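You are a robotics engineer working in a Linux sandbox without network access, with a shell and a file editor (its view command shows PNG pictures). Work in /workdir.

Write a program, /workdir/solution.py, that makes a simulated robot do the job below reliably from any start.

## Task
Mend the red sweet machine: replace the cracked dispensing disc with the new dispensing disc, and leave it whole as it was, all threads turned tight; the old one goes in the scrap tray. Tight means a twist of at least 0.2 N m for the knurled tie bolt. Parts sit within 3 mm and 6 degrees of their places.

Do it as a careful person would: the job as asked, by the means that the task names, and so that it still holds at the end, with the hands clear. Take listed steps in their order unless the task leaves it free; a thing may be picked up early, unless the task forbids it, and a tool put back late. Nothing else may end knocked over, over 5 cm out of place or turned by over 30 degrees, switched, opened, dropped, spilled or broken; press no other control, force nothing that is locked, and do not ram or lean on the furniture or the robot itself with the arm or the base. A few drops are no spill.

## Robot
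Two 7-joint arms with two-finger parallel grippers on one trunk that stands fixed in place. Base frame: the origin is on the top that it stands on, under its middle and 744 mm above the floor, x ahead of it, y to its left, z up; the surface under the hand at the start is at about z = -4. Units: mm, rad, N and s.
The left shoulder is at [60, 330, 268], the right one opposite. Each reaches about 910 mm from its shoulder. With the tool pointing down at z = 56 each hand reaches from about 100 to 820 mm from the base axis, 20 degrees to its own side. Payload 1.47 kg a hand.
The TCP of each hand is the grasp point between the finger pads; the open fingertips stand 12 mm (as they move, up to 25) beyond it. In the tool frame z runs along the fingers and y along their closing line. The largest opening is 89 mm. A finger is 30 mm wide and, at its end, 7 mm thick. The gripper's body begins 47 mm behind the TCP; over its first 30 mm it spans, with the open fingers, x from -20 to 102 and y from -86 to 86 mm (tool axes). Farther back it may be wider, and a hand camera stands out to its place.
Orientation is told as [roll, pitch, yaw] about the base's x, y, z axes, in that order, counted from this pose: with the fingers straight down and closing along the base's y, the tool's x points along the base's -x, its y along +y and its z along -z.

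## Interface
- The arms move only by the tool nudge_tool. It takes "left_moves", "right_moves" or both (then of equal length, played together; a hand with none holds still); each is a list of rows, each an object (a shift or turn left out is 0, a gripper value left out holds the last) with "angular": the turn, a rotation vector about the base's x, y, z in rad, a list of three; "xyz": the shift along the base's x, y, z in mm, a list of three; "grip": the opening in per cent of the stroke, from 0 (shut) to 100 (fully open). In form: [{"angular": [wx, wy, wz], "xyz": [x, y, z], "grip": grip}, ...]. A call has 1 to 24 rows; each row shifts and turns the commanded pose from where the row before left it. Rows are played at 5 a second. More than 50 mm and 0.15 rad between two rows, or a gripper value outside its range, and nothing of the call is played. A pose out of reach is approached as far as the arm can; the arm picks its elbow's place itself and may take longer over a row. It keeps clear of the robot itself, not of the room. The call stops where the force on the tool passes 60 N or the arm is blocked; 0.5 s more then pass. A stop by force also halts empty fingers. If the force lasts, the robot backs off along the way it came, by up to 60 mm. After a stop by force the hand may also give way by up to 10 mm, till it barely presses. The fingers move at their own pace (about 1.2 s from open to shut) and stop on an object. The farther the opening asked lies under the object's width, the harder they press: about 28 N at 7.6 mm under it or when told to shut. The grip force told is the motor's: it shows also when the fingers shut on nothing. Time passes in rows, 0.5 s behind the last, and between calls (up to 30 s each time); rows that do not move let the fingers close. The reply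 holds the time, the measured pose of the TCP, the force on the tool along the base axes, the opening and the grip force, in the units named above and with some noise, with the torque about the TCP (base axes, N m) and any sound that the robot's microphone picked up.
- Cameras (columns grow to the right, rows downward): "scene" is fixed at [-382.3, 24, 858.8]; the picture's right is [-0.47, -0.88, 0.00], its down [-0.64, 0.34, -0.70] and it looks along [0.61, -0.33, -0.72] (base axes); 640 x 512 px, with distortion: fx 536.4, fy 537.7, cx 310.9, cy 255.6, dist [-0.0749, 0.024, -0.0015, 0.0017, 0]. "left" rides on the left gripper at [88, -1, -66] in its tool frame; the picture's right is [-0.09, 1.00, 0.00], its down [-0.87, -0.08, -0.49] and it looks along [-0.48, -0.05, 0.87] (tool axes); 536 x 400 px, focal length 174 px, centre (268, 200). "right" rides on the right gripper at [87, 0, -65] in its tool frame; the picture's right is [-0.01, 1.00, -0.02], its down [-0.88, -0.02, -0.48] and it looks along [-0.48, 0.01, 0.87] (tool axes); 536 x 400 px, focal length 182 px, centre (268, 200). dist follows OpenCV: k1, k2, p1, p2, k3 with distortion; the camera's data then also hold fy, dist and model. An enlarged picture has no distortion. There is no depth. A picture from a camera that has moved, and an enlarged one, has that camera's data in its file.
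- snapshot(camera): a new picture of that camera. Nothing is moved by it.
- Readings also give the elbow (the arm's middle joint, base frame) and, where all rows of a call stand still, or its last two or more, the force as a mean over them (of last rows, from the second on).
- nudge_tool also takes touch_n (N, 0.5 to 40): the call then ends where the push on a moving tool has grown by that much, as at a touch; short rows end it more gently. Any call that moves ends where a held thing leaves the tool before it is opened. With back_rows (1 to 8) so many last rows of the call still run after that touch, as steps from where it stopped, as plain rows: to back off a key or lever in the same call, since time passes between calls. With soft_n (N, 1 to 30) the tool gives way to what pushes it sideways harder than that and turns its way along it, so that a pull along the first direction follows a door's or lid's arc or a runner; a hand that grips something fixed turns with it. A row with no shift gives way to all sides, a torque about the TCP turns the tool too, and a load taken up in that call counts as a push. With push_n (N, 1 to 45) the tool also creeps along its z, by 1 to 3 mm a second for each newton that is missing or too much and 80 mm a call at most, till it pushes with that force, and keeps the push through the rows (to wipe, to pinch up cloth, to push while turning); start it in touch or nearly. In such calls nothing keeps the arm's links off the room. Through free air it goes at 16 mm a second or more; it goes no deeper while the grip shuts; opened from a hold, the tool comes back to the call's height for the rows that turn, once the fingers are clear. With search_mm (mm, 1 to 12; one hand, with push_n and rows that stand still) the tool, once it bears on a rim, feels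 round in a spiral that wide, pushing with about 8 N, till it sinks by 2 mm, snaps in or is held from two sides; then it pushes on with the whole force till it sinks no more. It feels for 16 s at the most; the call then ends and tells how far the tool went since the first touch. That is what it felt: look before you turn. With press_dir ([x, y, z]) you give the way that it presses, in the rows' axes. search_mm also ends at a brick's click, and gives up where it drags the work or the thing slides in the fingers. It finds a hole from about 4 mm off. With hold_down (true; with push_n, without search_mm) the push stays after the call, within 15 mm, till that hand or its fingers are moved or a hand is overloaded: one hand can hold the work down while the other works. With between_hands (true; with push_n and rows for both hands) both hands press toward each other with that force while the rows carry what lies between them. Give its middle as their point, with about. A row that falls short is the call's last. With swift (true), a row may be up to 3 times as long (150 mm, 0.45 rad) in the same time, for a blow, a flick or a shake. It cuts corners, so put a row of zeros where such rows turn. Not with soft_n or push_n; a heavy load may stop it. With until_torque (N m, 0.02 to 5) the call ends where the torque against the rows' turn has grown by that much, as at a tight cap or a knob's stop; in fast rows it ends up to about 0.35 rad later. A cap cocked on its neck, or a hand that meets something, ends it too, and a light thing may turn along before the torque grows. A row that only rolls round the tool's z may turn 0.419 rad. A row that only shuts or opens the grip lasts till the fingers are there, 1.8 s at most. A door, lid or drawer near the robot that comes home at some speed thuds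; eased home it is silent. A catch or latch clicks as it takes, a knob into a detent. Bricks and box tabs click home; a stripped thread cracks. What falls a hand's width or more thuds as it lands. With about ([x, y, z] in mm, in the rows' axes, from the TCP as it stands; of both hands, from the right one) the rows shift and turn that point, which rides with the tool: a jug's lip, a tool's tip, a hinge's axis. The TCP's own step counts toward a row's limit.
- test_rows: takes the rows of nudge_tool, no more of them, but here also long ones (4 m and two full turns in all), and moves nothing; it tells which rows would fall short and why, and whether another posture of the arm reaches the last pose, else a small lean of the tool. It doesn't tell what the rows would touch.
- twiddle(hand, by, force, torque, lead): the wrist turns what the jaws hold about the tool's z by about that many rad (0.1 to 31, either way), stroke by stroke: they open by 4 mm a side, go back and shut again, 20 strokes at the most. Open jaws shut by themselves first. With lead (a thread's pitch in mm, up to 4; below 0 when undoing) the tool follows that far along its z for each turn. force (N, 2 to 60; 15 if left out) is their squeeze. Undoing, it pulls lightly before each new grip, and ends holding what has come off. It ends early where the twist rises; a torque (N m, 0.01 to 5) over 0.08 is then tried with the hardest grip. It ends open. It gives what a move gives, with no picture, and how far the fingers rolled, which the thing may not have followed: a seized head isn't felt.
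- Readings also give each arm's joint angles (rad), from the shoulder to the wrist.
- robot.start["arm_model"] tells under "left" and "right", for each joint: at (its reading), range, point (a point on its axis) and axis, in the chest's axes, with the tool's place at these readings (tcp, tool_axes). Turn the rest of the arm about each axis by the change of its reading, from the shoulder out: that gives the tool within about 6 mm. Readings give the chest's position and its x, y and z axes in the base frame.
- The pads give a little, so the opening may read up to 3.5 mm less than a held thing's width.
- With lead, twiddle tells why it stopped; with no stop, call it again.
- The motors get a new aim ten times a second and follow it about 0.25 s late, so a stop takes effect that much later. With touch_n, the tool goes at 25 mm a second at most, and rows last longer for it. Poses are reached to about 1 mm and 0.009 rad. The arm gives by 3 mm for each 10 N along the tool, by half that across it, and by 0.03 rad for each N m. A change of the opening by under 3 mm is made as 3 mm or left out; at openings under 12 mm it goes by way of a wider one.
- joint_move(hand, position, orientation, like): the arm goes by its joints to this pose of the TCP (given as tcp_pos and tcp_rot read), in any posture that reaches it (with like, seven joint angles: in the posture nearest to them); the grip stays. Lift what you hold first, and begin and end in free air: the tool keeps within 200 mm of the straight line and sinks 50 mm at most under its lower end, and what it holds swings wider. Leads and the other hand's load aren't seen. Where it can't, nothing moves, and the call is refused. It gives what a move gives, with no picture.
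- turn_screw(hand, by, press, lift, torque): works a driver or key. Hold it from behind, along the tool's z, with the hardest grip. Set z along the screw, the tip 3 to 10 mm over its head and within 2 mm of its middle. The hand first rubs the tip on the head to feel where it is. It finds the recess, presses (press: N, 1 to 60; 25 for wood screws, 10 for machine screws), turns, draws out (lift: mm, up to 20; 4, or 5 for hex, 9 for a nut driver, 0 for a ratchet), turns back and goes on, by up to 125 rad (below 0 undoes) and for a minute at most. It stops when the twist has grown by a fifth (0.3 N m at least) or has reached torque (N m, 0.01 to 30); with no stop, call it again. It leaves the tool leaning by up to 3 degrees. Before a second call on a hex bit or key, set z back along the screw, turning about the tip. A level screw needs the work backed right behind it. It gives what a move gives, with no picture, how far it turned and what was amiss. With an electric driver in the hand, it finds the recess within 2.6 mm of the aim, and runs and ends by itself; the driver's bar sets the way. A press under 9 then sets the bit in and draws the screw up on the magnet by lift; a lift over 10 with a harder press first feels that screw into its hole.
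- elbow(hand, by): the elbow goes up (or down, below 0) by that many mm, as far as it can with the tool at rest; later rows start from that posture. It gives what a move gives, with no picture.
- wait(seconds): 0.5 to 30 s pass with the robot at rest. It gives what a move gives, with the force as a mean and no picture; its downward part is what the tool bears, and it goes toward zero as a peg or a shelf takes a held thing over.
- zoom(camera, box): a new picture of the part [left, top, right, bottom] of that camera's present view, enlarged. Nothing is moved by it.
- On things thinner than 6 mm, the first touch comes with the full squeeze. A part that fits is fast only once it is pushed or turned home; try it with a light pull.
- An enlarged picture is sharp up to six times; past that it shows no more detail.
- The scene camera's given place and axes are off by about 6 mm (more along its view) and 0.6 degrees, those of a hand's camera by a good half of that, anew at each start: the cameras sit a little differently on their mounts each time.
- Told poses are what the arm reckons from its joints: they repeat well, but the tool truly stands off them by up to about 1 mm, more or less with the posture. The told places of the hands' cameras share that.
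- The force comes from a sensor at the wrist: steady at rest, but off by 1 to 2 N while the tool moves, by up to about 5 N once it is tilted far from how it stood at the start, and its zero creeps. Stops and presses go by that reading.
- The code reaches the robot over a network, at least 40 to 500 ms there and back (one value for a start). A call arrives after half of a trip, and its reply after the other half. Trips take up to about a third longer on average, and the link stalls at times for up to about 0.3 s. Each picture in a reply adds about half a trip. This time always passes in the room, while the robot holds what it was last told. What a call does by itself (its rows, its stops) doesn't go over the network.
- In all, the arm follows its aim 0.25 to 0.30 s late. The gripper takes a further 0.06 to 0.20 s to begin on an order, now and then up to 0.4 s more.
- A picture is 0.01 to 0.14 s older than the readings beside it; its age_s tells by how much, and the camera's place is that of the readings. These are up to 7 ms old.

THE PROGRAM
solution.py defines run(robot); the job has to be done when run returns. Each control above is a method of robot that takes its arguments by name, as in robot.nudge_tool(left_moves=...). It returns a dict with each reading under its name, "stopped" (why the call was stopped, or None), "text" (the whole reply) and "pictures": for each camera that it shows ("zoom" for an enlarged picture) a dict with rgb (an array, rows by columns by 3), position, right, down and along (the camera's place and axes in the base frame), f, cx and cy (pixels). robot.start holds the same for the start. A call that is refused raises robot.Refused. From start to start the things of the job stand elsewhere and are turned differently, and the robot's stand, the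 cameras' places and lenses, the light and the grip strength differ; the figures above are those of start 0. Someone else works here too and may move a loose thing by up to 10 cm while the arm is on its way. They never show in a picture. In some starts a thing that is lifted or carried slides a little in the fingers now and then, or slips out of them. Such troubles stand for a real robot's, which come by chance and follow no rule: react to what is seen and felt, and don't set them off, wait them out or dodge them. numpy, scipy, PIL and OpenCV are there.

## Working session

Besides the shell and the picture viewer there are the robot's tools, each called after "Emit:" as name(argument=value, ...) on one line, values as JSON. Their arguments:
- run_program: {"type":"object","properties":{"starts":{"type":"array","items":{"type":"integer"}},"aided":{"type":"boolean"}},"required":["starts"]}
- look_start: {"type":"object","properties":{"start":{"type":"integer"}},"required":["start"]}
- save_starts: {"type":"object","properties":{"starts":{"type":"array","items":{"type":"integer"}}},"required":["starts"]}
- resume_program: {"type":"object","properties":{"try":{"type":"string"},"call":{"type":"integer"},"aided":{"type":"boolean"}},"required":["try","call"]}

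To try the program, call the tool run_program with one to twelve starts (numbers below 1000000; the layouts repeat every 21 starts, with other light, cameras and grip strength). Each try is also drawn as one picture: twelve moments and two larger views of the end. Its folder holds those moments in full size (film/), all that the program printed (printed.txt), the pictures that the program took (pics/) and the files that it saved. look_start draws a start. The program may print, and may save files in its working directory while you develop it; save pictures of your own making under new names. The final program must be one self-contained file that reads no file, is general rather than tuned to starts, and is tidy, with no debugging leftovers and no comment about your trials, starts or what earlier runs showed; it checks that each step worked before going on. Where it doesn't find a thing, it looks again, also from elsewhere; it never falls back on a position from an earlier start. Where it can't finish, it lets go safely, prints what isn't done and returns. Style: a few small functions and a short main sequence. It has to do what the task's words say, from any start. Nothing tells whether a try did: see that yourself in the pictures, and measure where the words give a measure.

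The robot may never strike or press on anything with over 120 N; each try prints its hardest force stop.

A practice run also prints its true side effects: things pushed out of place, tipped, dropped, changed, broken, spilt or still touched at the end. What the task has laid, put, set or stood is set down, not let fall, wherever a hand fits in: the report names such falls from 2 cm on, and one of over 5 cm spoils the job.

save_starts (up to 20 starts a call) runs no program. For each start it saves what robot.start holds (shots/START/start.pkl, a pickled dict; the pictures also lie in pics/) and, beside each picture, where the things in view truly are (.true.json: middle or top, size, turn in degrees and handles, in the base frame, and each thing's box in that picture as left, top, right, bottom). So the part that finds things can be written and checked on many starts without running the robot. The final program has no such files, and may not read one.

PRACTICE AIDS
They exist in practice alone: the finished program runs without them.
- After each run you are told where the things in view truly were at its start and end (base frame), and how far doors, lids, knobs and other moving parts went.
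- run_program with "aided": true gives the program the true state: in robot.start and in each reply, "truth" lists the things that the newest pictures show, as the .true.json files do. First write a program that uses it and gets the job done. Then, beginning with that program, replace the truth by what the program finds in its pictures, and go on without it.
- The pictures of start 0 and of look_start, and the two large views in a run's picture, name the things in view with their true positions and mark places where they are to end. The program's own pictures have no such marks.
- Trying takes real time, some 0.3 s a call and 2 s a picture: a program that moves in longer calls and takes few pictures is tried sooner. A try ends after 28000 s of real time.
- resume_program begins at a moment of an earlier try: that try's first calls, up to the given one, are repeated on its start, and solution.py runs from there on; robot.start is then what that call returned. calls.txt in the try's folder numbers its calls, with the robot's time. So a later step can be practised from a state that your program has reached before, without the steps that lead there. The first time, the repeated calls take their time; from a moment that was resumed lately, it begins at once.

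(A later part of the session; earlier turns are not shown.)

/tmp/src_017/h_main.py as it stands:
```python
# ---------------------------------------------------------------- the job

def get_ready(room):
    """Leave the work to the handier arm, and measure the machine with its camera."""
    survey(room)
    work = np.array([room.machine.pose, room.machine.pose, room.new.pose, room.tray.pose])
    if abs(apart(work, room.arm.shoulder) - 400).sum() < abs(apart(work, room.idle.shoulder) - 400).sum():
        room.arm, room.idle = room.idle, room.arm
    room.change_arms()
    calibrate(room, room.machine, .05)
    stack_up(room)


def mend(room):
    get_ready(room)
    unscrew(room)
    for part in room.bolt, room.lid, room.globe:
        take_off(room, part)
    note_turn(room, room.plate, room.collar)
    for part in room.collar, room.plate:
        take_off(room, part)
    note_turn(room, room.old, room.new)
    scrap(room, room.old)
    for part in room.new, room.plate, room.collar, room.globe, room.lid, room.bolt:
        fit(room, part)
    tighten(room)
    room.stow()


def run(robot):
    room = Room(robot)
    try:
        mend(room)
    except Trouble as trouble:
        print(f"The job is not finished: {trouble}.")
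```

```bash
cd /workdir && ls src dev && wc -l src/* solution.py && cmp solution.py dev/solution_037.py && cat src/h_main.py
```

```text
dev:
base.py
both.sh
build.sh
cal10.npy
close.py
dbg_route.py
drop.py
ed.py
ev.sh
fall.py
falsepos.py
fit0.py
flip.py
globehead.py
globetest.py
gp.py
gw.py
heldstat.py
heldtest.py
hook.py
hs.py
jumps.py
kin0.py
lib.py
limit.py
limit2.py
mkresume.py
mock.py
mock2.py
model10.py
picks.py
rescore.py
slips.sh
solution_037.py
sq.sh
src_025
src_036
tight.py
tighttest.py
upset.py
util.py
wide.py

src:
a_head.py
b_shapes.py
c_vision.py
d_arm.py
e_plan.py
f_find.py
g_work.py
h_main.py
    73 src/a_head.py
   192 src/b_shapes.py
   137 src/c_vision.py
   170 src/d_arm.py
   156 src/e_plan.py
   237 src/f_find.py
   311 src/g_work.py
    55 src/h_main.py
  1331 solution.py
  2662 total
# ---------------------------------------------------------------- the job

def ease(room):
    """From how many sides the working arm gets at the knob, the new disc and the tray."""
    return np.prod([.1 + np.isfinite(room.entries(vantages(raised(thing.pose, 30)[:3, 3], (20, 100), (0, .6)),
                                                  hand_balls(40), room.pile(thing.pose))[1]).mean()
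                    for thing in (room.bolt, room.bolt, room.new, room.tray)])


def size_up(room, machine):
    """Leave the work to the handier arm, and measure the machine with its camera."""
    room.change_arms()
    first = ease(room)
    room.change_arms()
    if ease(room) < first:
        room.swap()
    room.handier = room.arm
    calibrate(room, machine, .05)
    stack_up(room)
    for thing in room.new, room.tray:
        make_sure(room, thing, reach=20)
    return True


def persist(room, step, thing):
    """Take a step till it has worked, clearing up after each mishap."""
    room.arm.missed, room.idle.missed, tries = [], [], 0
    while tries < 12:
        try:
            if not tries and room.idle is room.handier:
                room.change_arms()
            if step(room, thing):
                return True
            tries += 1
        except Trouble as trouble:
            print(f"Mishap: {trouble}.")
            tries += trouble.tries
            for here in False, False, True:
                with suppress(Trouble):
                    recover(room, here)
                    break
    return False


def run(robot):
    room = Room(robot)
    bolt, lid, globe, collar, plate, old, new = room.parts
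    steps = [(look_for, room.machine), (size_up, room.machine), (unscrew, bolt),
             (take_off, bolt), (take_off, lid), (take_off, globe), (note_turn_of, plate),
             (take_off, collar), (take_off, plate), (note_turn_of, old), (scrap, old),
             *((fit, part) for part in (new, plate, collar, globe, lid, bolt)), (tighten, bolt)]
    while steps and persist(room, *steps[0]):
        steps.pop(0)
    for step, thing in steps:
        print("Not done:", step.__name__.replace("_", " "), "the", thing.name)
```

```bash
cd /workdir && cat src/g_*.py
```

```text
# ---------------------------------------------------------------- moving parts

def parking(room, part, toward=None):
    """Poses for a part on bare table, roomy and near the machine."""
    grid = np.array([(x, y, 0.) for x, y in product(range(-640, 640, 20), range(-400, 401, 20))])
    spots, busy = moved(grid, room.table.pose), np.ones(len(grid))
    for view in room.views:
        pixels, _, seen = view.trace(np.stack([spots, 0 * spots + UP, 0 * spots + UP], 1))
        clutter = cv2.blur(view.strength + (view.rgb.min(2) > 235) * np.float32(.05), (41, 41))
        busy = np.where(seen, np.minimum(busy, clutter[tuple(pixels.astype(int).T[::-1])]), busy)
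    outs = [norm(spots[:, :2] - arm.shoulder[:2, 3], axis=1) for arm in (room.arm, room.idle)]
    gap = np.min([room.distance(spots + 12 * UP, (room.table, part)), room.edge_gap(spots) - 15, outs[1] - 110], 0)
    costs = (norm(spots - (room.machine.pose if toward is None else toward)[:3, 3], axis=1) + 4 * np.maximum(0, 110 - gap)
             + 2 * np.maximum(0, abs(outs[0] - 430) - 150) + 3000 * np.minimum(busy, .1))
    costs[gap < 80], chosen = np.inf, []
    while len(chosen) < 10 and np.isfinite(costs).any():
        chosen.append(spots[costs.argmin()])
        costs[norm(spots - chosen[-1], axis=1) < 70] = np.inf
    pose = frame((55 * (part is room.bolt), 0, 0)) @ part.lying(0 * UP, 0)
    if part.upturned:  # on its edge, so that it sinks onto its underside as the fingers leave
        pose = lean(1.15 if part is room.collar else PI / 2)
        pose = raised(pose, -part.balls(pose)[:, 2].min())
    return [(frame(spot) @ spin(yaw) @ pose, rank * .25) for rank, spot in enumerate(chosen) for yaw in around(8) + rank]


def descents(part, poses):
    """The paths by which the tool brings a part down to these poses and then leaves it."""
    heights = np.linspace(part.lift, 0, 5)
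    return np.stack([raised(poses, height) for height in heights] + [part.backed(poses, way) for way in heights[2::-2]], 1)


def loaded_hand(part, grasp):
    return np.vstack([hand_balls(part.opening), part.balls(inv(grasp))])


def best_goal(room, part, grasp, goals):
    """Of the (pose, cost) goals, the handiest for this grasp: its cost, its pose and the posture above it."""
    poses, extra = map(np.array, zip(*goals))
    postures, costs = room.entries(descents(part, poses @ grasp), loaded_hand(part, grasp), room.pile(poses[0]) + [part])
    best = np.argmin(costs + extra)
    return costs[best] + extra[best], poses[best], postures[best]


def pickups(room, part):
    """The ways to take hold of a part, handiest first: (cost, posture above it, its turn, hold, grasp)."""
    any_side = part.upturned or part.askew and not part.repeat or part is room.bolt and room.fitted(part)
    ends = part.faces[:1 + (part is room.globe and part.askew)]
    turns = np.array([end @ spin(angle) for end in ends for angle in around(18 if any_side else 1)])
    side, found = part.askew * rng.normal(UP, (.5, .5, 0)) / 6, []
    for part.hold in range(len(part.holds) if part.askew else 1):
        for grasp in part.grasps:
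            poses = part.pose @ turns @ grasp
            postures, costs = room.entries(descents(part, poses)[:, ::-1], hand_balls(part.opening), room.pile(part.pose), 24)
            slant = np.arctan2(norm(grasp[:2, 2]), abs(grasp[2, 2]))
            costs += 4 * slant + min(10 * slant, .6) - poses[:, :3, 3] @ side
            found += [(*way, part.hold, grasp) for way in zip(costs, postures, turns) if way[0] < np.inf]
    return sorted(found, key=lambda way: way[0])


def plan_move(room, part, goals):
    """A grasp that suits both ends: (posture above the part, its turn, hold, grasp, goal, posture above the goal) or None."""
    plans = []
    for cost, posture, turn, part.hold, grasp in pickups(room, part)[:150]:
        more, goal, above = best_goal(room, part, grasp, goals)
        if more < np.inf:
            plans.append((cost + more, posture, turn, part.hold, grasp, goal, above))
        if len(plans) * len(goals) > 150:
            break
    return min(plans, key=lambda plan: plan[0])[1:] if plans else None


def descend(arm, part, pose):
    """Bring the open fingers around a part, by touch once they are close."""
    arm.glide(part.backed(pose, 80 if part.askew else 22), opening=part.opening)
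    if arm.glide(pose, pace=4, touch_n=4):
        if norm((arm.tool - pose)[:3, 3]) > 4 + 5 * part.upturned:
            part.lost = True
            raise Trouble(f"the fingers met something on their way to the {part.name}")
        arm.glide(part.backed(arm.tool, 2))


def pick(room, part, grasp):
    """From above a part: go down, take it and lift it."""
    arm = room.arm
    descend(arm, part, part.pose @ grasp)
    slack = arm.read("force")[2]
    arm.grip(0)
    if abs(arm.opening - part.width) > 2.9 + 2 * part.askew + 12 * part.upturned:
        part.lost = True
        raise Trouble(f"the fingers did not close on the {part.name}")
    part.held, arm.load, start = inv(arm.tool) @ part.pose, part, arm.tool
    part.held[1, 3] = inv(grasp)[1, 3]
    arm.nudge(10 * UP)
    if slack - arm.read("force")[2] > 12:
        arm.nudge(-10 * UP, pace=4)
        let_go(room, part, part.pose)
        raise Trouble(f"the {part.name} is caught")
    arm.glide(raised(start, part.lift), pace=14)


def let_go(room, part, pose):
    """Open, draw back, and note where the part now is. One that was turned over has to be looked for."""
    clear = part.backed(room.arm.tool, 110)
    room.arm.grip(part.opening)
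    part.pose, part.lost, part.askew, part.upturned, part.hold = pose, part.upturned, False, False, 0
    room.arm.glide(clear, pace=30)


def lay_down(room, goal, leeway=22):
    """Set the carried part down by touch, unless it lands more than `leeway` too high."""
    arm, part = room.arm, room.arm.load
    pose = goal @ inv(part.held)
    arm.glide(raised(pose, 45), pace=30)
    if not arm.nudge(-85 * UP, pace=3, touch_n=3) or arm.tool[2, 3] > pose[2, 3] + leeway:
        raise Trouble(f"the place for the {part.name} is not as it was seen")
    let_go(room, part, goal)


def seat(room, goal):
    """Lower the carried part into the machine by touch, feeling around where it lands too high."""
    arm, part = room.arm, room.arm.load
    measure_held(room, part)
    pose = goal @ inv(part.held)
    arm.glide(raised(pose, part.rise * part.size + 6), pace=30)
    for k in range(16):
        aim = pose[:2, 3] + .7 * np.sqrt(k) * np.array([np.cos(2.4 * k), np.sin(2.4 * k)])
        arm.nudge(np.r_[aim - arm.tool[:2, 3], 0])
        arm.nudge((pose[2, 3] - 5 - arm.tool[2, 3]) * UP, pace=2, touch_n=3)
        if arm.tool[2, 3] < pose[2, 3] + 3.5:
            return let_go(room, part, goal)
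        arm.nudge(3 * UP)
    raise Trouble(f"the {part.name} does not go into its seat")


def confirm(room, part):
    part.lost = not measure(room, part)
    if part.lost:
        raise Trouble(f"the {part.name} is not where it should be")


def recover(room, here):
    """After a mishap: get the hand clear, and put down what it still holds, at a free place or just `here`."""
    arm, part = room.arm, room.arm.load
    if part:
        under = arm.tool @ part.held
        part.pose, part.lost = part.lying(np.r_[under[:2, 3], room.table.pose[2, 3]], yaw_of(under)), True
        if room.fitted(part):
            part.pose = room.home(part)
    if not arm.holding:
        arm.grip(np.clip(arm.opening + 13, 24, 89))
    for _ in range(5):
        if min(room.distance(moved(arm.hand[:, :3], arm.tool), [room.wall]) - arm.hand[:, 3]) < 15:
            arm.nudge(40 * UP, pace=15)
    if arm.holding:
        elsewhere = [goal for goal in parking(room, part) if apart(goal[0], part.pose) > 100]
        cost, goal, above = best_goal(room, part, inv(part.held), elsewhere)
        if here or cost == np.inf:
            arm.nudge(-400 * UP, pace=4, touch_n=3)
            return let_go(room, part, part.pose)
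        room.travel(above)
        lay_down(room, goal, 50)


def move(room, part, targets):
    """Bring a part to one of targets(), or else to a better place on the table. True once it is there."""
    if part.lost:
        find_again(room, part)
    goals = (lambda: parking(room, part)) if part.askew else targets
    plan = plan_move(room, part, goals())
    if not plan:
        room.change_arms()
        plan = plan_move(room, part, goals())
    direct = bool(plan) and not part.askew
    plan = plan or plan_move(room, part, parking(room, part, targets()[0][0]))
    if not plan:
        part.lost, part.askew = part.askew, True
        raise Trouble(f"the {part.name} is hard to get at", tries=2)
    if room.arm.camera_fix is None and not part.askew:
        make_sure(room, part, reach=20)
        calibrate(room, part)
        return False
    posture, turn, part.hold, grasp, goal, above = plan
    part.pose = part.pose @ turn
    room.travel(posture)
    if not part.askew:
        confirm(room, part)
    pick(room, part, grasp)
    room.travel(above)
    fitting = apart(goal, room.machine.pose) < 30
    (seat if fitting else lay_down)(room, goal)
    if part.lost:
        return False
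    confirm(room, part)
    square = part is room.bolt or abs(yaw_of(inv(goal) @ part.pose)) < .07
    return square and abs(part.pose[2, 3] - goal[2, 3]) < 3.5 if fitting else direct


def take_off(room, part):
    return move(room, part, lambda: parking(room, part))


def fit(room, part):
    turns = around(18 if part is room.bolt else 3 if part is room.new else 1)
    return move(room, part, lambda: [(room.home(part) @ spin(turn), 0) for turn in turns])


def scrap(room, part):
    make_sure(room, room.tray)
    move(room, part, lambda: [(room.tray.pose @ frame((x, 0, 4)) @ spin(yaw), abs(x) / 15)
                              for x, yaw in product((0, -15, 15), around(18))])
    make_sure(room, room.tray)
    return all(abs((inv(room.tray.pose) @ part.pose)[:3, 3]) < (35, 25, 13))


def note_turn_of(room, part):
    """See how a part is turned in the machine. The collar is turned like the plate, the new disc like the old."""
    make_sure(room, part, twist=part.repeat / 2)
    for each in part, room.new if part is room.old else room.collar:
        each.yaw = yaw_of(part.pose)
        if room.fitted(each):
            each.pose = frame(each.pose[:3, 3]) @ spin(each.yaw)
    return True


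# ---------------------------------------------------------------- the thread

def reach_knob(room, sense):
    """Put the open fingers around the knob from above. Gives the turn that one stroke can make."""
    arm, bolt = room.arm, room.bolt
    grasp = frame((fingertip(bolt.width) + 2.5) * UP) @ DOWN
    if room.lid.lost:
        find_again(room, room.lid)
    for stroke in sense * np.array([5.6, 4.5, 3, 1.5]):
        turns = [spin(yaw) for yaw in around(36)]
        paths = [[raised(bolt.pose @ turn @ grasp, height) for height in (100, 50)]
                 + [bolt.pose @ turn @ spin(roll) @ grasp for roll in np.linspace(0, stroke, 14)] for turn in turns]
        chosen = room.visit(paths, hand_balls(bolt.opening), room.pile(bolt.pose))
        if chosen is not None:
            confirm(room, room.lid)
            bolt.pose[:2, 3] = room.machine.pose[:2, 3]
            descend(arm, bolt, bolt.pose @ turns[chosen] @ grasp)
            return stroke
    room.change_arms()
    calibrate(room, room.lid)
    raise Trouble("the knob was out of reach")


def strokes(room, sense):
    """Take hold of the knob for stroke after stroke. Gives each stroke's turn, and the turns made before it."""
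    arm, bolt = room.arm, room.bolt
    longest = reach_knob(room, sense)
    start, turns = arm.tool, 0
    for stroke in [sense * 1.5] + [longest] * int(5 + 7 * 2 * PI / abs(longest)):  # a quarter turn centres the knob
        arm.grip(0)
        yield stroke * UP, turns
        arm.grip(bolt.opening)
        made = (sense * (yaw_of(arm.tool) - yaw_of(start)) + .6) % (2 * PI) - .6
        turns += made / (2 * PI)
        arm.nudge(0 * UP, -sense * made * UP, swing=.41)
        arm.glide(raised(start, sense * min(THREAD, turns)))


def wind(arm, stroke, turns, **options):
    """One stroke along the thread. The first one presses on the knob."""
    if turns:
        return arm.nudge(stroke / (2 * PI), stroke, **options)
    return arm.nudge(0 * UP, stroke, push_n=HOLD_DOWN, **options)


def unscrew(room, bolt):
    """Turn the bolt out till a light pull meets nothing."""
    arm = room.arm
    for stroke, turns in strokes(room, 1):
        if turns > 4.5:
            slack = arm.read("force")[2]
            arm.nudge(5 * UP)
            pull = slack - arm.read("force")[2]
            arm.nudge(-5 * UP)
            if pull < 3:
                let_go(room, bolt, room.home(bolt))
                return True
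        wind(arm, stroke, turns, swing=.41 if turns else .14)
    let_go(room, bolt, bolt.pose)
    return False


def tighten(room, bolt):
    """Screw the bolt in and twist it tight. Where its thread does not take, set it in anew."""
    arm, snug = room.arm, False
    for stroke, turns in strokes(room, -1):
        if snug and turns < 3:
            break
        if snug and twist_tight(arm):
            let_go(room, bolt, raised(room.home(bolt), -THREAD))
            return True
        snug = not snug and wind(arm, stroke, turns, swing=.3 if turns < 3.5 else .14, until_torque=.13)
    let_go(room, bolt, bolt.pose)
    if snug:
        unscrew(room, bolt)
    fit(room, bolt)
    return False


def twist_tight(arm):
    """Twist till the wrist feels ample torque. Where the pads slip first, what they still hold has to be enough."""
    ample = 1.8 * TIGHT - min(0., arm.read("wrist_torque")[2])
    return (arm.nudge(0 * UP, -.7 * UP, swing=.03, push_n=HOLD_DOWN, until_torque=float(ample))
            or arm.read("wrist_torque")[2] > 1.3 * TIGHT
            or arm.call("twiddle", hand=arm.side, by=.4, force=60, torque=1.1 * TIGHT, lead=1))
```

```bash
cd /workdir && cat src/f_find.py src/e_plan.py
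```

```text
# ---------------------------------------------------------------- finding things

def look_around(room):
    """Pictures all round from both hands, by rolling the wrists where they stand."""
    for _ in SIDES:
        arm, start = room.arm, room.arm.posture
        rolls = (start[6] + around(4)[1:] + PI) % (2 * PI) - PI
        room.views.append(arm.look())
        for roll in sorted(np.clip(rolls, -2.8, 2.8), key=lambda roll: -roll * start[6]):
            if room.passable(arm.posture, np.r_[start[:6], roll], arm.hand, -35) and arm.jump(np.r_[start[:6], roll]):
                room.views.append(arm.look())
        room.swap()


def vantages(place, distances, tilts, yaws=around(12)):
    """Tool poses that point at a place, each as a path of one step."""
    return np.array([[frame(place) @ spin(yaw) @ lean(tilt) @ DOWN @ frame(-distance * UP)]
                     for distance, tilt, yaw in product(distances, tilts, yaws)])


def find_table(room):
    def bears_robot(guesses):
        feet = (np.array([0, 60 + 330j, 60 - 330j]) - guesses[:, :2] @ [[1], [1j]]) * np.exp(-1j * guesses[:, 5:6])
        return ((abs(feet.real) < TABLE[0] - 25) & (abs(feet.imag) < TABLE[1] - 25)).all(1)

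    look_around(room)
    pose, _, score = search(room.views, room.table.outline, -5 * UP, (750, 750, 0, 0, 0, PI / 2, 0), 14, 5, bears_robot)
    if score < room.table.least:
        for arm in room.arm, room.idle:
            arm.nudge(20 * UP, (0, .1, 0))
        raise Trouble("the table's edges were not found")
    room.table.pose = pose


def find_on_table(room, thing, views, slack):
    """Search the free part of the table for a thing of unknown size."""
    def free(guesses):
        return (room.edge_gap(guesses[:, :3]) > border) & (room.distance(guesses[:, :3] + 8 * UP, [room.table]) > 12)

    reach, border = (780, 780, 6, 0, 0, thing.repeat / 2, .07), 1.3 * norm(thing.outline[:, 0, :2], axis=1).mean()
    pose, size, score = search(views, thing.outline, room.table.pose[:3, 3], reach, slack, 3, free)
    if score > thing.least * (1 if len(views) > 2 else 1.4):
        thing.pose, thing.size = pose, size


def look_for(room, machine):
    """Find the table, the wall behind it and everything that stands on it."""
    find_table(room)
    sought = {machine: 8, room.leaflet: 16, room.new: 5, room.tray: 8, room.stand: 6}
    for thing, slack in sought.items():
        if thing.pose is None:
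            find_on_table(room, thing, room.views, slack)
    laid_out = [thing.pose for thing in (machine, room.new, room.stand) if thing.pose is not None]
    room.wall.pose = room.table.pose @ spin(PI * (sum((inv(room.table.pose) @ pose)[1, 3] for pose in laid_out) > 0))
    zones = [room.table.pose @ frame((x, y, 0)) for x, y in product((-400, 0, 400), (-200, 200))]
    for zone in sorted(zones, key=lambda zone: -apart(zone, room.arm.tool) - apart(zone, room.idle.tool)):
        missing = [thing for thing in sought if thing.pose is None]
        if missing and apart(zone, room.idle.shoulder) < apart(zone, room.arm.shoulder):
            room.swap()
        if missing and room.visit(vantages(zone[:3, 3], (430, 520), (0, .3, .6))) is not None:
            room.views.append(room.arm.look())
            for thing in missing:
                find_on_table(room, thing, room.views[-1:], sought[thing])
    for thing in machine, room.new, room.tray:
        if thing.pose is None:
            raise Trouble(f"the {thing.name} was not found")
    stack_up(room)
    return True


def stack_up(room):
    """Take the parts' sizes and places, and the table's height, from the whole machine's."""
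    for part in room.parts:
        part.size = room.machine.size
        if part is not room.new:
            part.pose = room.home(part)
    room.bolt.pose[2, 3] -= THREAD
    for thing in room.table, room.tray, room.new:
        thing.pose[2, 3] = room.machine.pose[2, 3]


def adjust(views, thing, size_spread):
    """Fit a thing's pose and size, together with how the camera really sits, to views from several sides."""
    found = [locate([view], thing.edges(), (25, 25, 25, 0, 0, .3 * bool(thing.repeat))) for view in views]
    shown = [(view, thing.edges(change @ thing.pose)) for view, (change, score) in zip(views, found) if score > thing.least]
    if len(shown) < 4:
        raise Trouble(f"the {thing.name} was not seen from enough sides")

    def model(x):
        edges = placed(thing.outline * (thing.size + x[4]), frame(x[:3]) @ thing.pose @ spin(x[3]))
        return [(view, placed(edges, view.pose @ inv(view.pose @ frame(x[5:8], x[8:])))) for view, _ in shown]

    spread = np.array([9, 9, 9, .1 * bool(thing.repeat), size_spread] + [3] * 3 + [.006] * 3)
    x = refine(model, spread, (3, 4, 3, 2), shown)
    thing.pose, thing.size = frame(x[:3]) @ thing.pose @ spin(x[3]), thing.size + x[4]
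    return frame(x[5:8], x[8:])


def calibrate(room, thing, size_spread=0):
    """Measure a thing from near and far and from all round, and so correct the working arm's camera."""
    arm, views = room.arm, []
    top, first = thing.pose[:3, 3] + thing.outline[:, 0, 2].max() * thing.size * UP, yaw_of(arm.tool)
    for turn, distance, tilt in ((0, 230, .2), (1, 45, .1), (2, 120, .7), (3.1, 140, -.15), (4.1, 45, .2), (5.2, 110, -.1)):
        if room.visit(vantages(top, [distance], (tilt, tilt + .15), first + turn + np.linspace(-.5, .5, 5))) is None:
            room.visit(vantages(top, (distance, distance + 30), (tilt, .3)))
        views.append(arm.look(thing.edges(), 15))
    arm.camera_fix = adjust(views, thing, size_spread)


def measure(room, thing, reach=12, twist=.25):
    """Look closely at a thing where it is thought to be, and correct its pose. False if it isn't there."""
    edges, depth = thing.edges(), 5 * (thing is not room.tray)
    if thing is room.bolt:  # its shaft may be hidden, and it is too thin to tell its distance
        edges, depth = edges[edges[:, 0, 2] > thing.pose[2, 3] - 16 * (not room.fitted(thing))], 0
    if thing is room.plate and apart(thing.pose, room.collar.pose) < 30:  # the collar hides its rim
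        edges = np.vstack([edges[norm(thing.outline[:, 0, :2], axis=1) < 44], room.collar.edges()])
    bounds = reach, reach, depth, 0, 0, twist * bool(thing.repeat)
    change, score = locate([room.arm.look(edges, reach)], edges, bounds, 2.5 * thing.loose, thing.loose)
    if score < 1.3 * thing.least:
        return False
    thing.pose = change @ thing.pose
    if thing in room.parts[1:] and abs(thing.pose[2, 3] - room.home(thing)[2, 3]) < 4:
        follow(room, thing)
    return True


def follow(room, part):
    """Correct the machine's place by that of a part that sits in it."""
    off = part.pose[:2, 3] - room.machine.pose[:2, 3]
    play = min(.6, norm(off) / 2) if part.repeat else 4
    for thing in room.pile(room.machine.pose)[1:]:
        if thing is not part:
            thing.pose[:2, 3] += off * max(0, 1 - play / (norm(off) + 1e-9))


def inspect(room, thing, **options):
    """Go over a thing and measure it."""
    top = thing.edges()[:, 0]
    middle = np.r_[top[:, :2].mean(0), top[:, 2].max()]
    return room.visit(vantages(middle, (110, 160), (.1, .4, .7))) is not None and measure(room, thing, **options)


def look_from_three_sides(room, thing, pose, distance, margin):
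    """Views of a place where a thing may be, without the edges of the parts that are accounted for."""
    edges, views = thing.edges(pose), []
    if apart(pose, room.arm.shoulder) > max(650, apart(pose, room.idle.shoulder)):
        room.change_arms()
    paths = vantages(edges[:, 0].mean(0), (distance, 1.3 * distance), (-.45, -.2, .1, .5)) @ lean(distance / 800)
    for side in around(3) + rng.uniform(0, 2 * PI):
        costs = np.cos(around(12) - side) * [[-4], [-4], [-4], [4]] + [[0], [1], [2], [5]]
        room.visit(paths, extra=np.resize(costs, len(paths)))
        views.append(room.arm.look(edges, margin))
        for part in set(room.parts) - {thing}:
            views[-1].erase(part.edges())
    return views


def study(room, part, rough):
    """Look closely at a part that may lie any way up. Gives the agreement, its pose, and if it is askew and upturned."""
    views, fits = look_from_three_sides(room, part, rough, 140, 25), []
    steepest = part.tumble if max(apart(view.pose, views[0].pose) for view in views) > 50 else .15
    fine = 2 if room.arm.camera_fix is None else 1
    for view in views:
        view.pose = inv(rough) @ view.pose
    for outline, face in product([part.outline, *part.guises], part.faces):
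        change, score = locate(views, placed(outline * part.size, face), (12, 12, 12, .3, .3, part.repeat / 2), 4, fine)
        fits.append((score, change @ face))
    score, best = max(fits, key=lambda fit: fit[0])
    heights = part.outline[:, 0, 2] * part.size
    crown, pose = part.edges(best)[heights > heights.max() - 1], rough @ best
    if part in (room.plate, room.old, room.new) and pose[2, 2] > 0 and locate(views, crown, (1, 1, 1, 0, 0, 0))[1] < .15:
        pose = pose @ frame(heights.min() * UP) @ lean(PI)  # what shows is its underside
    if part is room.globe and pose[2, 2] < 0:
        pose = pose @ part.faces[1]  # its two ends are alike
    heading, tilt, roll = Rotation.from_matrix(pose[:3, :3]).as_euler("ZYZ")
    askew = abs(tilt - part.rest[1]) > .06
    pose = frame(pose[:3, 3]) @ spin(heading) @ lean(tilt if askew else part.rest[1]) @ spin(roll * (part is not room.bolt))
    likely = abs(min(tilt, PI - tilt) - part.rest[1]) < steepest
    return score * likely, pose, askew, bool(tilt > 2.1) and len(part.holds) > 1


def sightings(room, thing):
    """Search zone by zone outward from where a thing was. Gives what `study` does for all that looks like it."""
    def free(guesses):
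        bases = np.min([norm(guesses[:, :2] - arm.shoulder[:2, 3], axis=1) for arm in (room.arm, room.idle)], 0)
        return (bases > 85) & (room.distance(guesses[:, :3], [thing, room.tray, *room.pile(room.machine.pose)]) > 0)

    last, above = thing.pose, 32 * bool(thing.tumble)
    places = moved(np.array(list(product(range(-480, 481, 320), (-280, 0, 280), [0.]))), room.table.pose)
    zones = [(thing.lying(place, yaw_of(last)), False) for place in (np.r_[last[:2, 3], places[0, 2]], *places)]
    if thing.tumble:
        zones.insert(0, (room.home(thing), True))
    reach = 170, 170, 1.1 * above, thing.tumble, thing.tumble, thing.repeat / 2
    for zone, seated in sorted(zones, key=lambda zone: apart(zone[0], last)):
        if seated:
            yield study(room, thing, raised(zone, 5))
        zone = raised(zone, above)
        views = look_from_three_sides(room, thing, zone, 280, 200)
        for outline in thing.outline, *thing.guises:
            change, score = locate(views, placed(unhidden(outline) * thing.size, zone), reach, 7, 1 + thing.loose, free)
            if score > 1.3 * thing.least:
                yield study(room, thing, change @ zone) if thing.tumble else (score, change @ zone, False, False)


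def find_again(room, thing):
    """Find a thing that has fallen or been moved."""
    last, best = thing.pose, thing.least + .08
    for score, *found in sightings(room, thing):
        if score > best:
            best, (thing.pose, thing.askew, thing.upturned) = score, found
        if best > thing.least + .11:
            break
    if thing.pose is last:
        raise Trouble(f"the {thing.name} is lost", tries=5)
    thing.lost = not (thing.askew or inspect(room, thing))


def make_sure(room, thing, **options):
    if not inspect(room, thing, **options):
        find_again(room, thing)


def measure_held(room, part):
    """See how the carried part has slid or turned between the pads."""
    tool = room.arm.tool
    view = room.arm.look(part.edges(tool @ part.held), 8)
    pads, reach = frame(turn=(PI / 2, 0, 0)), (12, 12, 1, 0, 0, .25)
    if part is room.bolt:  # only a slide along it shows
        pads, reach = inv(part.held), (0, 0, 10, 0, 0, 0)
    view.pose = pads @ inv(tool) @ view.pose
    change, score = locate([view], part.edges(pads @ part.held), reach)
    if score > 1.3 * part.least:
        part.held = inv(pads) @ change @ pads @ part.held
    elif part is not room.bolt:
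        raise Trouble(f"the {part.name} hangs askew")


# ---------------------------------------------------------------- getting about

# Ever wider searches for a way: how many waypoints, their spread, and the gap to keep.
ROADMAPS = (2, .3, 15), (150, .3, 15), (300, .5, 15), (300, .5, 12), (300, .4, 6), (600, .8, 6), (600, .6, 1)


class Room:
    """The things that are known, and ways for the working arm between them."""

    def __init__(self, robot):
        self.arm, self.idle = (Arm(side, robot) for side in SIDES)
        self.parts, fixed = machine_parts(), furnishings()
        self.bolt, self.lid, self.globe, self.collar, self.plate, self.old, self.new = self.parts
        self.table, self.wall, self.leaflet, self.tray, self.stand, self.machine, _ = fixed
        self.things, self.views, self.handier = [*fixed, *self.parts], [], None

    def home(self, part):
        return raised(self.machine.pose, part.seat * part.size) @ spin(part.yaw)

    def fitted(self, part):
        return apart(part.pose, self.machine.pose) < 30

    def pile(self, pose):
        """The table and what stands on it at this place."""
        loose = self.machine, self.tray, *self.parts
        return [self.table] + [thing for thing in loose if thing.pose is not None and apart(thing.pose, pose) < 50]

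    def edge_gap(self, places):
        """How far places are inside the table's edges."""
        return (TABLE - abs(moved(places, inv(self.table.pose))[..., :2])).min(-1)

    def distance(self, points, but=()):
        return np.min([thing.distance(points) for thing in self.things
                       if thing.pose is not None and thing is not self.arm.load and thing not in but], 0)

    def clearance(self, postures, hand, touched=()):
        """The working arm's gaps to things and to its limits in each posture. Fingers and load may meet `touched` things."""
        centres, radii = self.arm.balls(postures, hand)
        links = np.r_[self.arm.links, np.full(len(hand), 8)]
        tips = (links == 8) & ~np.isin(np.arange(len(links)) - len(ARM_BALLS), range(FINGERS, HAND))
        rest = (links > 1) & ~tips
        others, other_radii = self.idle.balls(self.idle.posture[None], self.idle.hand)
        own = separations(centres, radii, centres[:, :len(ARM_BALLS)], radii[:len(ARM_BALLS)])
        gaps = [self.distance(centres[:, rest]) - radii[rest], self.distance(centres[:, tips], touched) - radii[tips],
                separations(centres, radii, others, other_radii).min(2) - 35,
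                centres[:, ELBOW, 2:] - (centres[:, WRIST, 2:] + self.arm.shoulder[2, 3]) / 2,
                own[:, links[:, None] - self.arm.links > 2],
                (np.minimum(postures - self.arm.low, self.arm.high - postures) - .12) * 200]
        if len(hand) > HAND:  # a load is better carried over the table than beside it
            gaps.append(np.maximum(13, self.edge_gap(centres[:, len(ARM_BALLS) + HAND:]) - 20))
        return np.hstack(gaps)

    def entries(self, paths, hand, touched=(), tries=6):
        """For each path of tool poses, the best posture from which the arm can follow it, and its cost (inf if none)."""
        arm, every = self.arm, np.repeat(paths, tries, 0)
        bearing = np.arctan2(*(every[:, 0, 1::-1, 3] - arm.shoulder[1::-1, 3]).T)
        seeds = rng.normal((0, 0, 0, 2, 0, 1.3, 0), (.7, .5, .7, .4, .7, .5, 1.5), (len(every), 7))
        seeds[:, 0] += bearing * arm.model["axis"][0, 2]
        seeds[::tries] = arm.posture
        first, reached = arm.steer(seeds, every[:, 0], 14)
        first = (first + PI) % (2 * PI) - PI
        misses = sum(norm((first - posture)[:, :4], axis=1) < 1 for posture in arm.missed)
        postures, gaps = first.copy(), np.where(reached & (misses < 2), 30., -1)
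        for poses in every.swapaxes(0, 1):
            live = gaps > 0
            if live.any():
                postures[live], reached = arm.steer(postures[live], poses[live], 3)
                gaps[live] = np.minimum(gaps[live], self.clearance(postures[live], hand, touched).min(1)) * reached
        costs = norm(first - arm.posture, axis=1) * .3 + abs(first[:, [2, 4]]).sum(1) * .3 + (30 - gaps) / 8 + 10 * misses
        costs = np.where(gaps > 0, costs, np.inf).reshape(-1, tries)
        return first.reshape(-1, tries, 7)[np.arange(len(paths)), costs.argmin(1)], costs.min(1)

    def route(self, goal, stride):
        """Postures, at most `stride` apart, that lead the working arm clear of everything to the goal."""
        arm, hand = self.arm, self.arm.hand
        ends = np.array([arm.posture, goal])
        for count, spread, needed in ROADMAPS:
            nodes = self.waypoints(ends, count, spread)
            nodes = np.vstack([ends, nodes[self.clearance(nodes, hand).min(1) > needed]])
            lengths = norm((nodes[:, None] - nodes) * (1, 1.5, 1, 1, .7, .7, .3), axis=2) + .5
            lengths[lengths > stride], sound = np.inf, set()
            for _ in range(300):
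                before, way = dijkstra(lengths, indices=1, return_predecessors=True)[1], [0]
                while before[way[-1]] >= 0:
                    way.append(before[way[-1]])
                legs = set(zip(way, way[1:]))
                for a, b in legs - sound:
                    if self.passable(nodes[a], nodes[b], hand, needed):
                        sound.add((a, b))
                    else:
                        lengths[a, b] = lengths[b, a] = np.inf
                if legs <= sound:
                    break
            if legs and legs <= sound:
                return nodes[way[1:]]
        raise Refusal("no clear way was found for the arm")

    def waypoints(self, ends, count, spread):
        """Random postures around the way between two, in which a load keeps about the lean that it has at either end."""
        postures = np.linspace(*ends, count) + rng.normal(0, spread, (count, 7))
        poses, level = self.arm.frames(postures)[:, 8], np.repeat(self.arm.frames(ends)[:, 8], count // 2, 0)
        for pose, like in zip(poses, level):
            pose[:3, :3] = (spin(yaw_of(pose) - yaw_of(like)) @ like)[:3, :3]
        return self.arm.steer(postures, poses, 2)[0] if self.arm.load and spread < .6 else postures

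    def passable(self, start, end, hand, needed):
        """Is a joint move clear, but for leaving tight ends, and does the tool stay near the straight line?"""
        postures = np.linspace(start, end, 3 + int(norm(end - start) / .06))
        places, gaps = self.arm.frames(postures)[:, 8, :3, 3], self.clearance(postures, hand)
        ramp = np.arange(len(gaps))[:, None] / 2 - 3
        first, last = (np.maximum(gap.min(), np.minimum(gap, 3)) for gap in gaps[[0, -1]])
        return (norm(places - np.linspace(*places[[0, -1]], len(places)), axis=1).max() < 150
                and places[:, 2].min() > places[[0, -1], 2].min() - 35
                and np.all(gaps > np.minimum(first + ramp, last + ramp[::-1]).clip(None, needed)))

    def travel(self, goal):
        """Go to a posture. Where the robot refuses a leg or takes another posture, go on in shorter legs."""
        with suppress(Refusal):
            for stride in 9, 2.5, 2, 2, 1.7:
                if all(map(self.arm.jump, self.route(goal, stride))):
                    return
        self.arm.missed.append(goal)
        raise Refusal("the arm does not get into the posture that it needs")

    def visit(self, paths, hand=None, touched=(), extra=0):
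        """Go to the start of the handiest of these paths. Gives its number, or None if none can be reached."""
        postures, costs = self.entries(np.array(paths), self.arm.hand if hand is None else hand, touched, 12)
        while np.isfinite(costs).any():
            best = np.argmin(costs + extra)
            try:
                self.travel(postures[best])
                return best
            except Refusal:
                costs[norm((postures - postures[best])[:, :4], axis=1) < 1] = np.inf

    def stow(self):
        """Bring the working arm up and away from the work."""
        poses = np.array([self.arm.shoulder @ spin(angle) @ frame((out, 0, up)) @ DOWN
                          for angle, out, up in product(around(18), (240, 330), (130, 230))])
        work = [self.machine.pose, self.tray.pose, self.idle.shoulder, self.new.pose]
        nearness = np.min([apart(poses, pose) for pose in work if pose is not None], 0)
        self.visit(poses[:, None], extra=-(np.minimum(nearness, 450) + np.minimum(apart(poses, work[0]), 550)) / 60)

    def swap(self):
        self.arm, self.idle = self.idle, self.arm

    def change_arms(self):
        self.stow()
        self.swap()


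def separations(centres, radii, others, other_radii):
    squares = (centres ** 2).sum(2)[..., None] + (others ** 2).sum(2)[:, None] - 2 * centres @ others.swapaxes(1, 2)
    return np.sqrt(abs(squares)) - radii[:, None] - other_radii
```

```bash
cd /workdir && cat src/a_head.py src/b_shapes.py
```

```text
"""Mend the red sweet machine: take it apart, swap the dispensing disc, build it up again.

Lengths are in mm and angles in rad. A pose is a 4 x 4 matrix in the base frame.
"""
from contextlib import suppress
from dataclasses import dataclass
from itertools import product

import cv2
import numpy as np
from numpy.linalg import inv, norm
from scipy.optimize import least_squares
from scipy.sparse.csgraph import dijkstra
from scipy.spatial.transform import Rotation

PI = np.pi
UP = np.array([0., 0., 1.])
DOWN = np.diag([-1., 1., -1., 1.])
SIDES = ("left", "right")
TABLE = np.array([650, 420])  # half its length and depth
THREAD = 5.5  # how far the tie bolt screws in; its pitch is 1 mm
TIGHT = .2  # N m
HOLD_DOWN = 9  # the push (N) that keeps the machine from turning with the bolt
rng = np.random.default_rng(0)


class Trouble(Exception):
    """A step did not work, which uses up so many of its tries."""

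    def __init__(self, what, tries=1):
        super().__init__(what)
        self.tries = tries


class Refusal(Trouble):
    """A move could not be made."""


def frame(place=(0, 0, 0), turn=(0, 0, 0)):
    pose = np.eye(4)
    pose[:3, :3], pose[:3, 3] = Rotation.from_rotvec(turn).as_matrix(), place
    return pose


def spin(angle):
    return frame(turn=angle * UP)


def lean(angle):
    return frame(turn=(0, angle, 0))


def around(count):
    return np.linspace(0, 2 * PI, count, endpoint=False)


def raised(pose, height):
    return frame(height * UP) @ pose


def moved(points, pose):
    return points @ pose[:3, :3].T.astype(points.dtype) + pose[:3, 3].astype(points.dtype)


def yaw_of(pose):
    return np.arctan2(-pose[0, 1], pose[1, 1])


def apart(a, b):
    """Level distance between two poses."""
    return norm(a[..., :2, 3] - b[..., :2, 3], axis=-1)


# ---------------------------------------------------------------- what the things look like
# An outline is a list of edge points: place, direction of the edge, side from which it shows.

def ring(radius, z, facing=0, at=(0, 0)):
    """A level circle that shows from above (facing 0), from outside (1) or from inside (-1)."""
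    angles = around(int(10 + radius * .8))
    out = np.stack([np.cos(angles), np.sin(angles), 0 * angles], 1)
    return np.stack([radius * out + (*at, z), np.cross(UP, out), facing * out + (not facing) * UP], 1)


def rings(*circles):
    return np.vstack([ring(*circle) for circle in circles])


def lines(corners, gap, facing=UP):
    """Straight edges from corner to corner."""
    edges = []
    for a, b in zip(np.array(corners[:-1], float), corners[1:]):
        count = max(2, round(norm(b - a) / gap))
        edges += [(a + (b - a) * (k + .5) / count, (b - a) / norm(b - a), facing) for k in range(count)]
    return np.array(edges)


def oblong(x, y, z, gap):
    return lines([(x, y, z), (-x, y, z), (-x, -y, z), (x, -y, z), (x, y, z)], gap)


def placed(outline, pose):
    edges = outline @ pose[:3, :3].T
    edges[:, 0] += pose[:3, 3]
    return edges


def unhidden(outline):
    return outline * [[1], [1], [0]]


def holes(radius, z, out, angles):
    return np.vstack([placed(ring(radius, z, at=(0, -out)), spin(angle)) for angle in angles])


def block(middle, half, radius=0, turn=(0, 0, 0)):
    """A solid to keep clear of: a box whose upright edges are rounded outward by `radius`."""
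    return frame(middle, turn), np.float32(half), radius


def drum(radius, foot, top):
    return block((0, 0, (foot + top) / 2), (0, 0, (top - foot) / 2), radius)


def pinches(out, top, floor, angles, tilts):
    """Poses of the fingertips on a rim or stud `out` from a part's axis, reaching down to `floor`."""
    return np.array([spin(angle) @ frame((0, -out, top)) @ spin(flip) @ lean(tilt) @ DOWN
                     @ frame(UP * (top - floor - 14 * abs(np.sin(tilt))) / abs(np.cos(tilt)))
                     for angle, flip, tilt in product(angles, (0, PI) if out else (0,), tilts)])


def bites(radius, z):
    """Poses of the fingertips on both faces of a flat rim, slanting in from its underside."""
    return frame((6 - radius, 0, z)) @ lean(-.7 - PI / 2) @ DOWN @ frame(8 * UP) @ np.array([spin(PI / 2), spin(-PI / 2)])


@dataclass(eq=False)
class Thing:
    """Something in the room. Its measures are those of middling size, and `size` scales them."""
    name: str
    outline: np.ndarray
    blocks: list
    repeat: float = 0  # the turn after which it looks the same again; 0 for a round thing
    pose: np.ndarray = None
    size: float = 1
    least: float = .2  # the agreement from which it counts as seen
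    loose: float = .8  # how closely it keeps to its outline
    rest: tuple = (0, 0)  # its height and lean when it lies on the table
    tumble: float = 0  # how far it may lean from that after a fall, on either face
    guises: list = ()  # other outlines that it may then show
    askew: bool = False  # it has come to lie so, or is hard to get at

    def lying(self, place, yaw):
        return frame(place + self.rest[0] * self.size * UP) @ spin(yaw) @ lean(self.rest[1])

    def edges(self, pose=None):
        return placed(self.outline * self.size, self.pose if pose is None else pose)

    def distance(self, points):
        """How far points are from it; below 0 inside."""
        gaps = []
        for middle, half, radius in self.blocks:
            x, y, z = np.moveaxis(abs(moved(moved(points, inv(self.pose)) / self.size, inv(middle))) - half, -1, 0)
            side = np.hypot(np.maximum(x, 0), np.maximum(y, 0)) + np.minimum(np.maximum(x, y), 0) - radius
            gaps.append(np.hypot(np.maximum(side, 0), np.maximum(z, 0)) + np.minimum(np.maximum(side, z), 0))
        return np.min(gaps, 0) * self.size


@dataclass(eq=False)
class Part(Thing):
    """A part of the machine."""
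    tumble: float = .9
    seat: float = 0  # its height over the table when it is fitted
    rise: float = 0  # how far it has to rise to come free
    holds: list = ()  # (width, fingertip poses): first the usual hold, then those for when it lies askew
    yaw: float = 0  # how it was turned in the machine
    lost: bool = False
    upturned: bool = False
    hold: int = 0  # which of the holds is in use
    held: np.ndarray = None  # its pose in the tool frame while it is carried

    @property
    def width(self):
        return self.holds[self.hold][0] * self.size

    @property
    def opening(self):
        return max(32 if self.askew else 24, self.width + 13)

    @property
    def lift(self):
        return max(115, self.rise * self.size + 22)

    @property
    def faces(self):
        """Its poses in its own place: as it is, and turned over."""
        heights = self.outline[:, 0, 2] * self.size
        return np.eye(4), frame((heights.min() + heights.max()) * UP) @ lean(PI)

    @property
    def grasps(self):
        """The tool's poses in the part's frame."""
        poses = self.holds[self.hold][1].copy()
        poses[:, :3, 3] *= self.size
        return poses @ frame(-fingertip(self.width) * UP)

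    def backed(self, poses, distance):
        """Tool poses drawn back from it: upward, or along the fingers where it lies askew."""
        return poses @ frame(-distance * UP) if self.askew else raised(poses, distance)

    def balls(self, pose):
        """Small balls over its surface."""
        points = [moved(placed(ring(radius, z)[::5], middle)[:, 0] * self.size, pose)
                  for middle, half, radius in self.blocks for z in np.linspace(-1, 1, 2 + int(half[2] / 20)) * half[2]]
        return np.pad(np.vstack(points), ((0, 0), (0, 1)), constant_values=3)


def machine_parts():
    """The bolt, lid, globe, collar, brush plate and the two discs."""
    tilts = (0, -.3, .3, -.55, .55, .75, -.75)
    sides = [lines([(0, y * sign, low), (0, y * sign, high)], 4, (-1, 0, 0))
             for y, low, high in ((3, -123, -2), (14.5, 1, 15)) for sign in (1, -1)]
    brush = frame((0, -29.9, 0))
    disc = dict(outline=np.vstack([rings((40.5, 11.7), (12.8, 28.4), (8.1, 28.4)), holes(10.1, 11.7, 27, around(3))]),
                blocks=[drum(41, 0, 12), drum(13, 12, 29)], repeat=2 * PI / 3, seat=83.2, rise=31,
                holds=[(24.5, pinches(0, 31, 15, around(12), tilts[:6])), (11.7, bites(40.5, 6))])
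    return (
        Part("tie bolt", np.vstack([rings((14.3, 16), (14.3, 16, 1), (14.3, 0, 1), (3, -103.5, 1), (2.2, -122.6, 1)), *sides]),
             [drum(15, 0, 16), drum(3, -123, 0)], 2 * PI, seat=222.3 + THREAD, rise=118, rest=(14.5, 1.476), tumble=1.6,
             holds=[(29.2, pinches(0, 8, -6.9, [0], some)) for some in ([-.87], (-1.3, -1.85, -2.3))]),
        Part("lid", rings((56.75, 10.8), (13.7, 38.5), (5.2, 38.5)), [drum(57, 0, 22), drum(14, 22, 39)], seat=183.8, rise=8,
             holds=[(26, pinches(0, 41, 27.5, around(12), some)) for some in (tilts[:3], tilts[3:5])]),
        Part("globe", rings((51, 83), (54, 83), (54, 71, 1), (51, 71, -1), (61.5, 54), (61.5, 29, 1), (51, 12, 1), (51, 0, -1)),
             [drum(62, 0, 83)], least=.13, seat=107.8, rise=15, tumble=1.6, guises=[unhidden(rings((53.5, 83), (52.5, 0)))],
             holds=[(3.8, pinches(51.6, 84, 73.5, around(12), (0, -.1, .1))), (3.8, pinches(51.6, 84, 72, [0], tilts[1:]))]),
        Part("collar", rings((58.85, 33.3), (56.25, 33.3), (43, 24.3), (58.85, 0, 1)), [drum(59, 0, 34)], seat=83.3, rise=40,
             guises=[placed(rings((58.85, 0), (52, 0), (43, -22)), lean(PI))], tumble=1.6,
             holds=[(17, pinches(49.5, 33, 19, (-2.4, -2, -1.6, -1.2, 1.2, 1.6, 2, 2.4), (0, -.07, .07))),
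                    (17, pinches(49.5, 33, 4, [0], tilts[1:])), (8, lean(PI) @ pinches(55, 0, -18, [0], (-1, -.75, .75, 1)))]),
        Part("brush plate", np.vstack([rings((45.8, 4), (14, 4)), holes(10.5, 4, 28.85, (-1.92, 1.92)),
                                       placed(oblong(12.4, 8.8, 25.6, 4), brush)]), [drum(46, 0, 26)], 2 * PI, seat=96.8, rise=15,
             holds=[(17, pinches(29.9, 26, 16, [0], tilts[:5])),
                    (24.8, brush @ pinches(0, 26, 14, (-PI / 2, PI / 2), tilts)), (4, bites(45.8, 2))]),
        Part("cracked disc", **disc), Part("new disc", **disc))


def furnishings():
    """The table, wall, leaflet, scrap tray, bolt stand, machine body and the robot's own fixed parts."""
    board = [(-215, -99, 0), (215, -99, 0), (215, 54, 272), (-215, 54, 272), (-215, -99, 0)]
    rulings = [lines([(-200, y, z), (200, y, z)], 50, (0, -.87, .5)) for y, z in ((-52, 87), (-4, 165))]
    flank = lines([(33, -33, 62), (33, -33, 0), (33, 33, 0), (33, 33, 62)], 20, (1, 0, 0))
    neighbours = [lines([(x, -380, 0), (x, 380, 0)], 50) for x in (-710, 710)]
    return (
        Thing("table", np.vstack([oblong(*TABLE, 0, 35), *neighbours]), [block((0, 0, -500), (3e3, 3e3, 500))], PI, least=.15),
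        Thing("wall", None, [block((0, 895, 0), (3e3, 500, 3e3))] + [block((x, 0, 0), (500, 420, 300)) for x in (-1300, 1300)]),
        Thing("leaflet", np.vstack([lines(board, 30), *rulings]),
              [block((0, -18, 134), (228, 18, 170), turn=(-.51, 0, 0)), block((0, 45, 70), (228, 70, 80))], 2 * PI),
        Thing("scrap tray", oblong(75, 65, 30, 12), [block((0, 0, 16), (70, 60, 16), 10)], PI, least=.26, loose=6),
        Thing("bolt stand", np.vstack([oblong(33, 33, 62, 8)] + [placed(flank, spin(angle)) for angle in around(4)]),
              [drum(55, 0, 75)], PI / 2),
        Thing("machine", rings((56.75, 194.6), (14.3, 238.3)), [drum(93, 0, 70), drum(78, 0, 84), drum(51, 84, 106)]),
        Thing("robot", None, [drum(54, 0, 100), block((-15, 0, 115), (45, 18, 42), 18),
                              block((-135, 0, 610), (0, 0, 520), 26, (0, -.264, 0))]
              + [block((60, y, 0), (80, 70, 8)) for y in (-330, 330)], pose=np.eye(4)))
```

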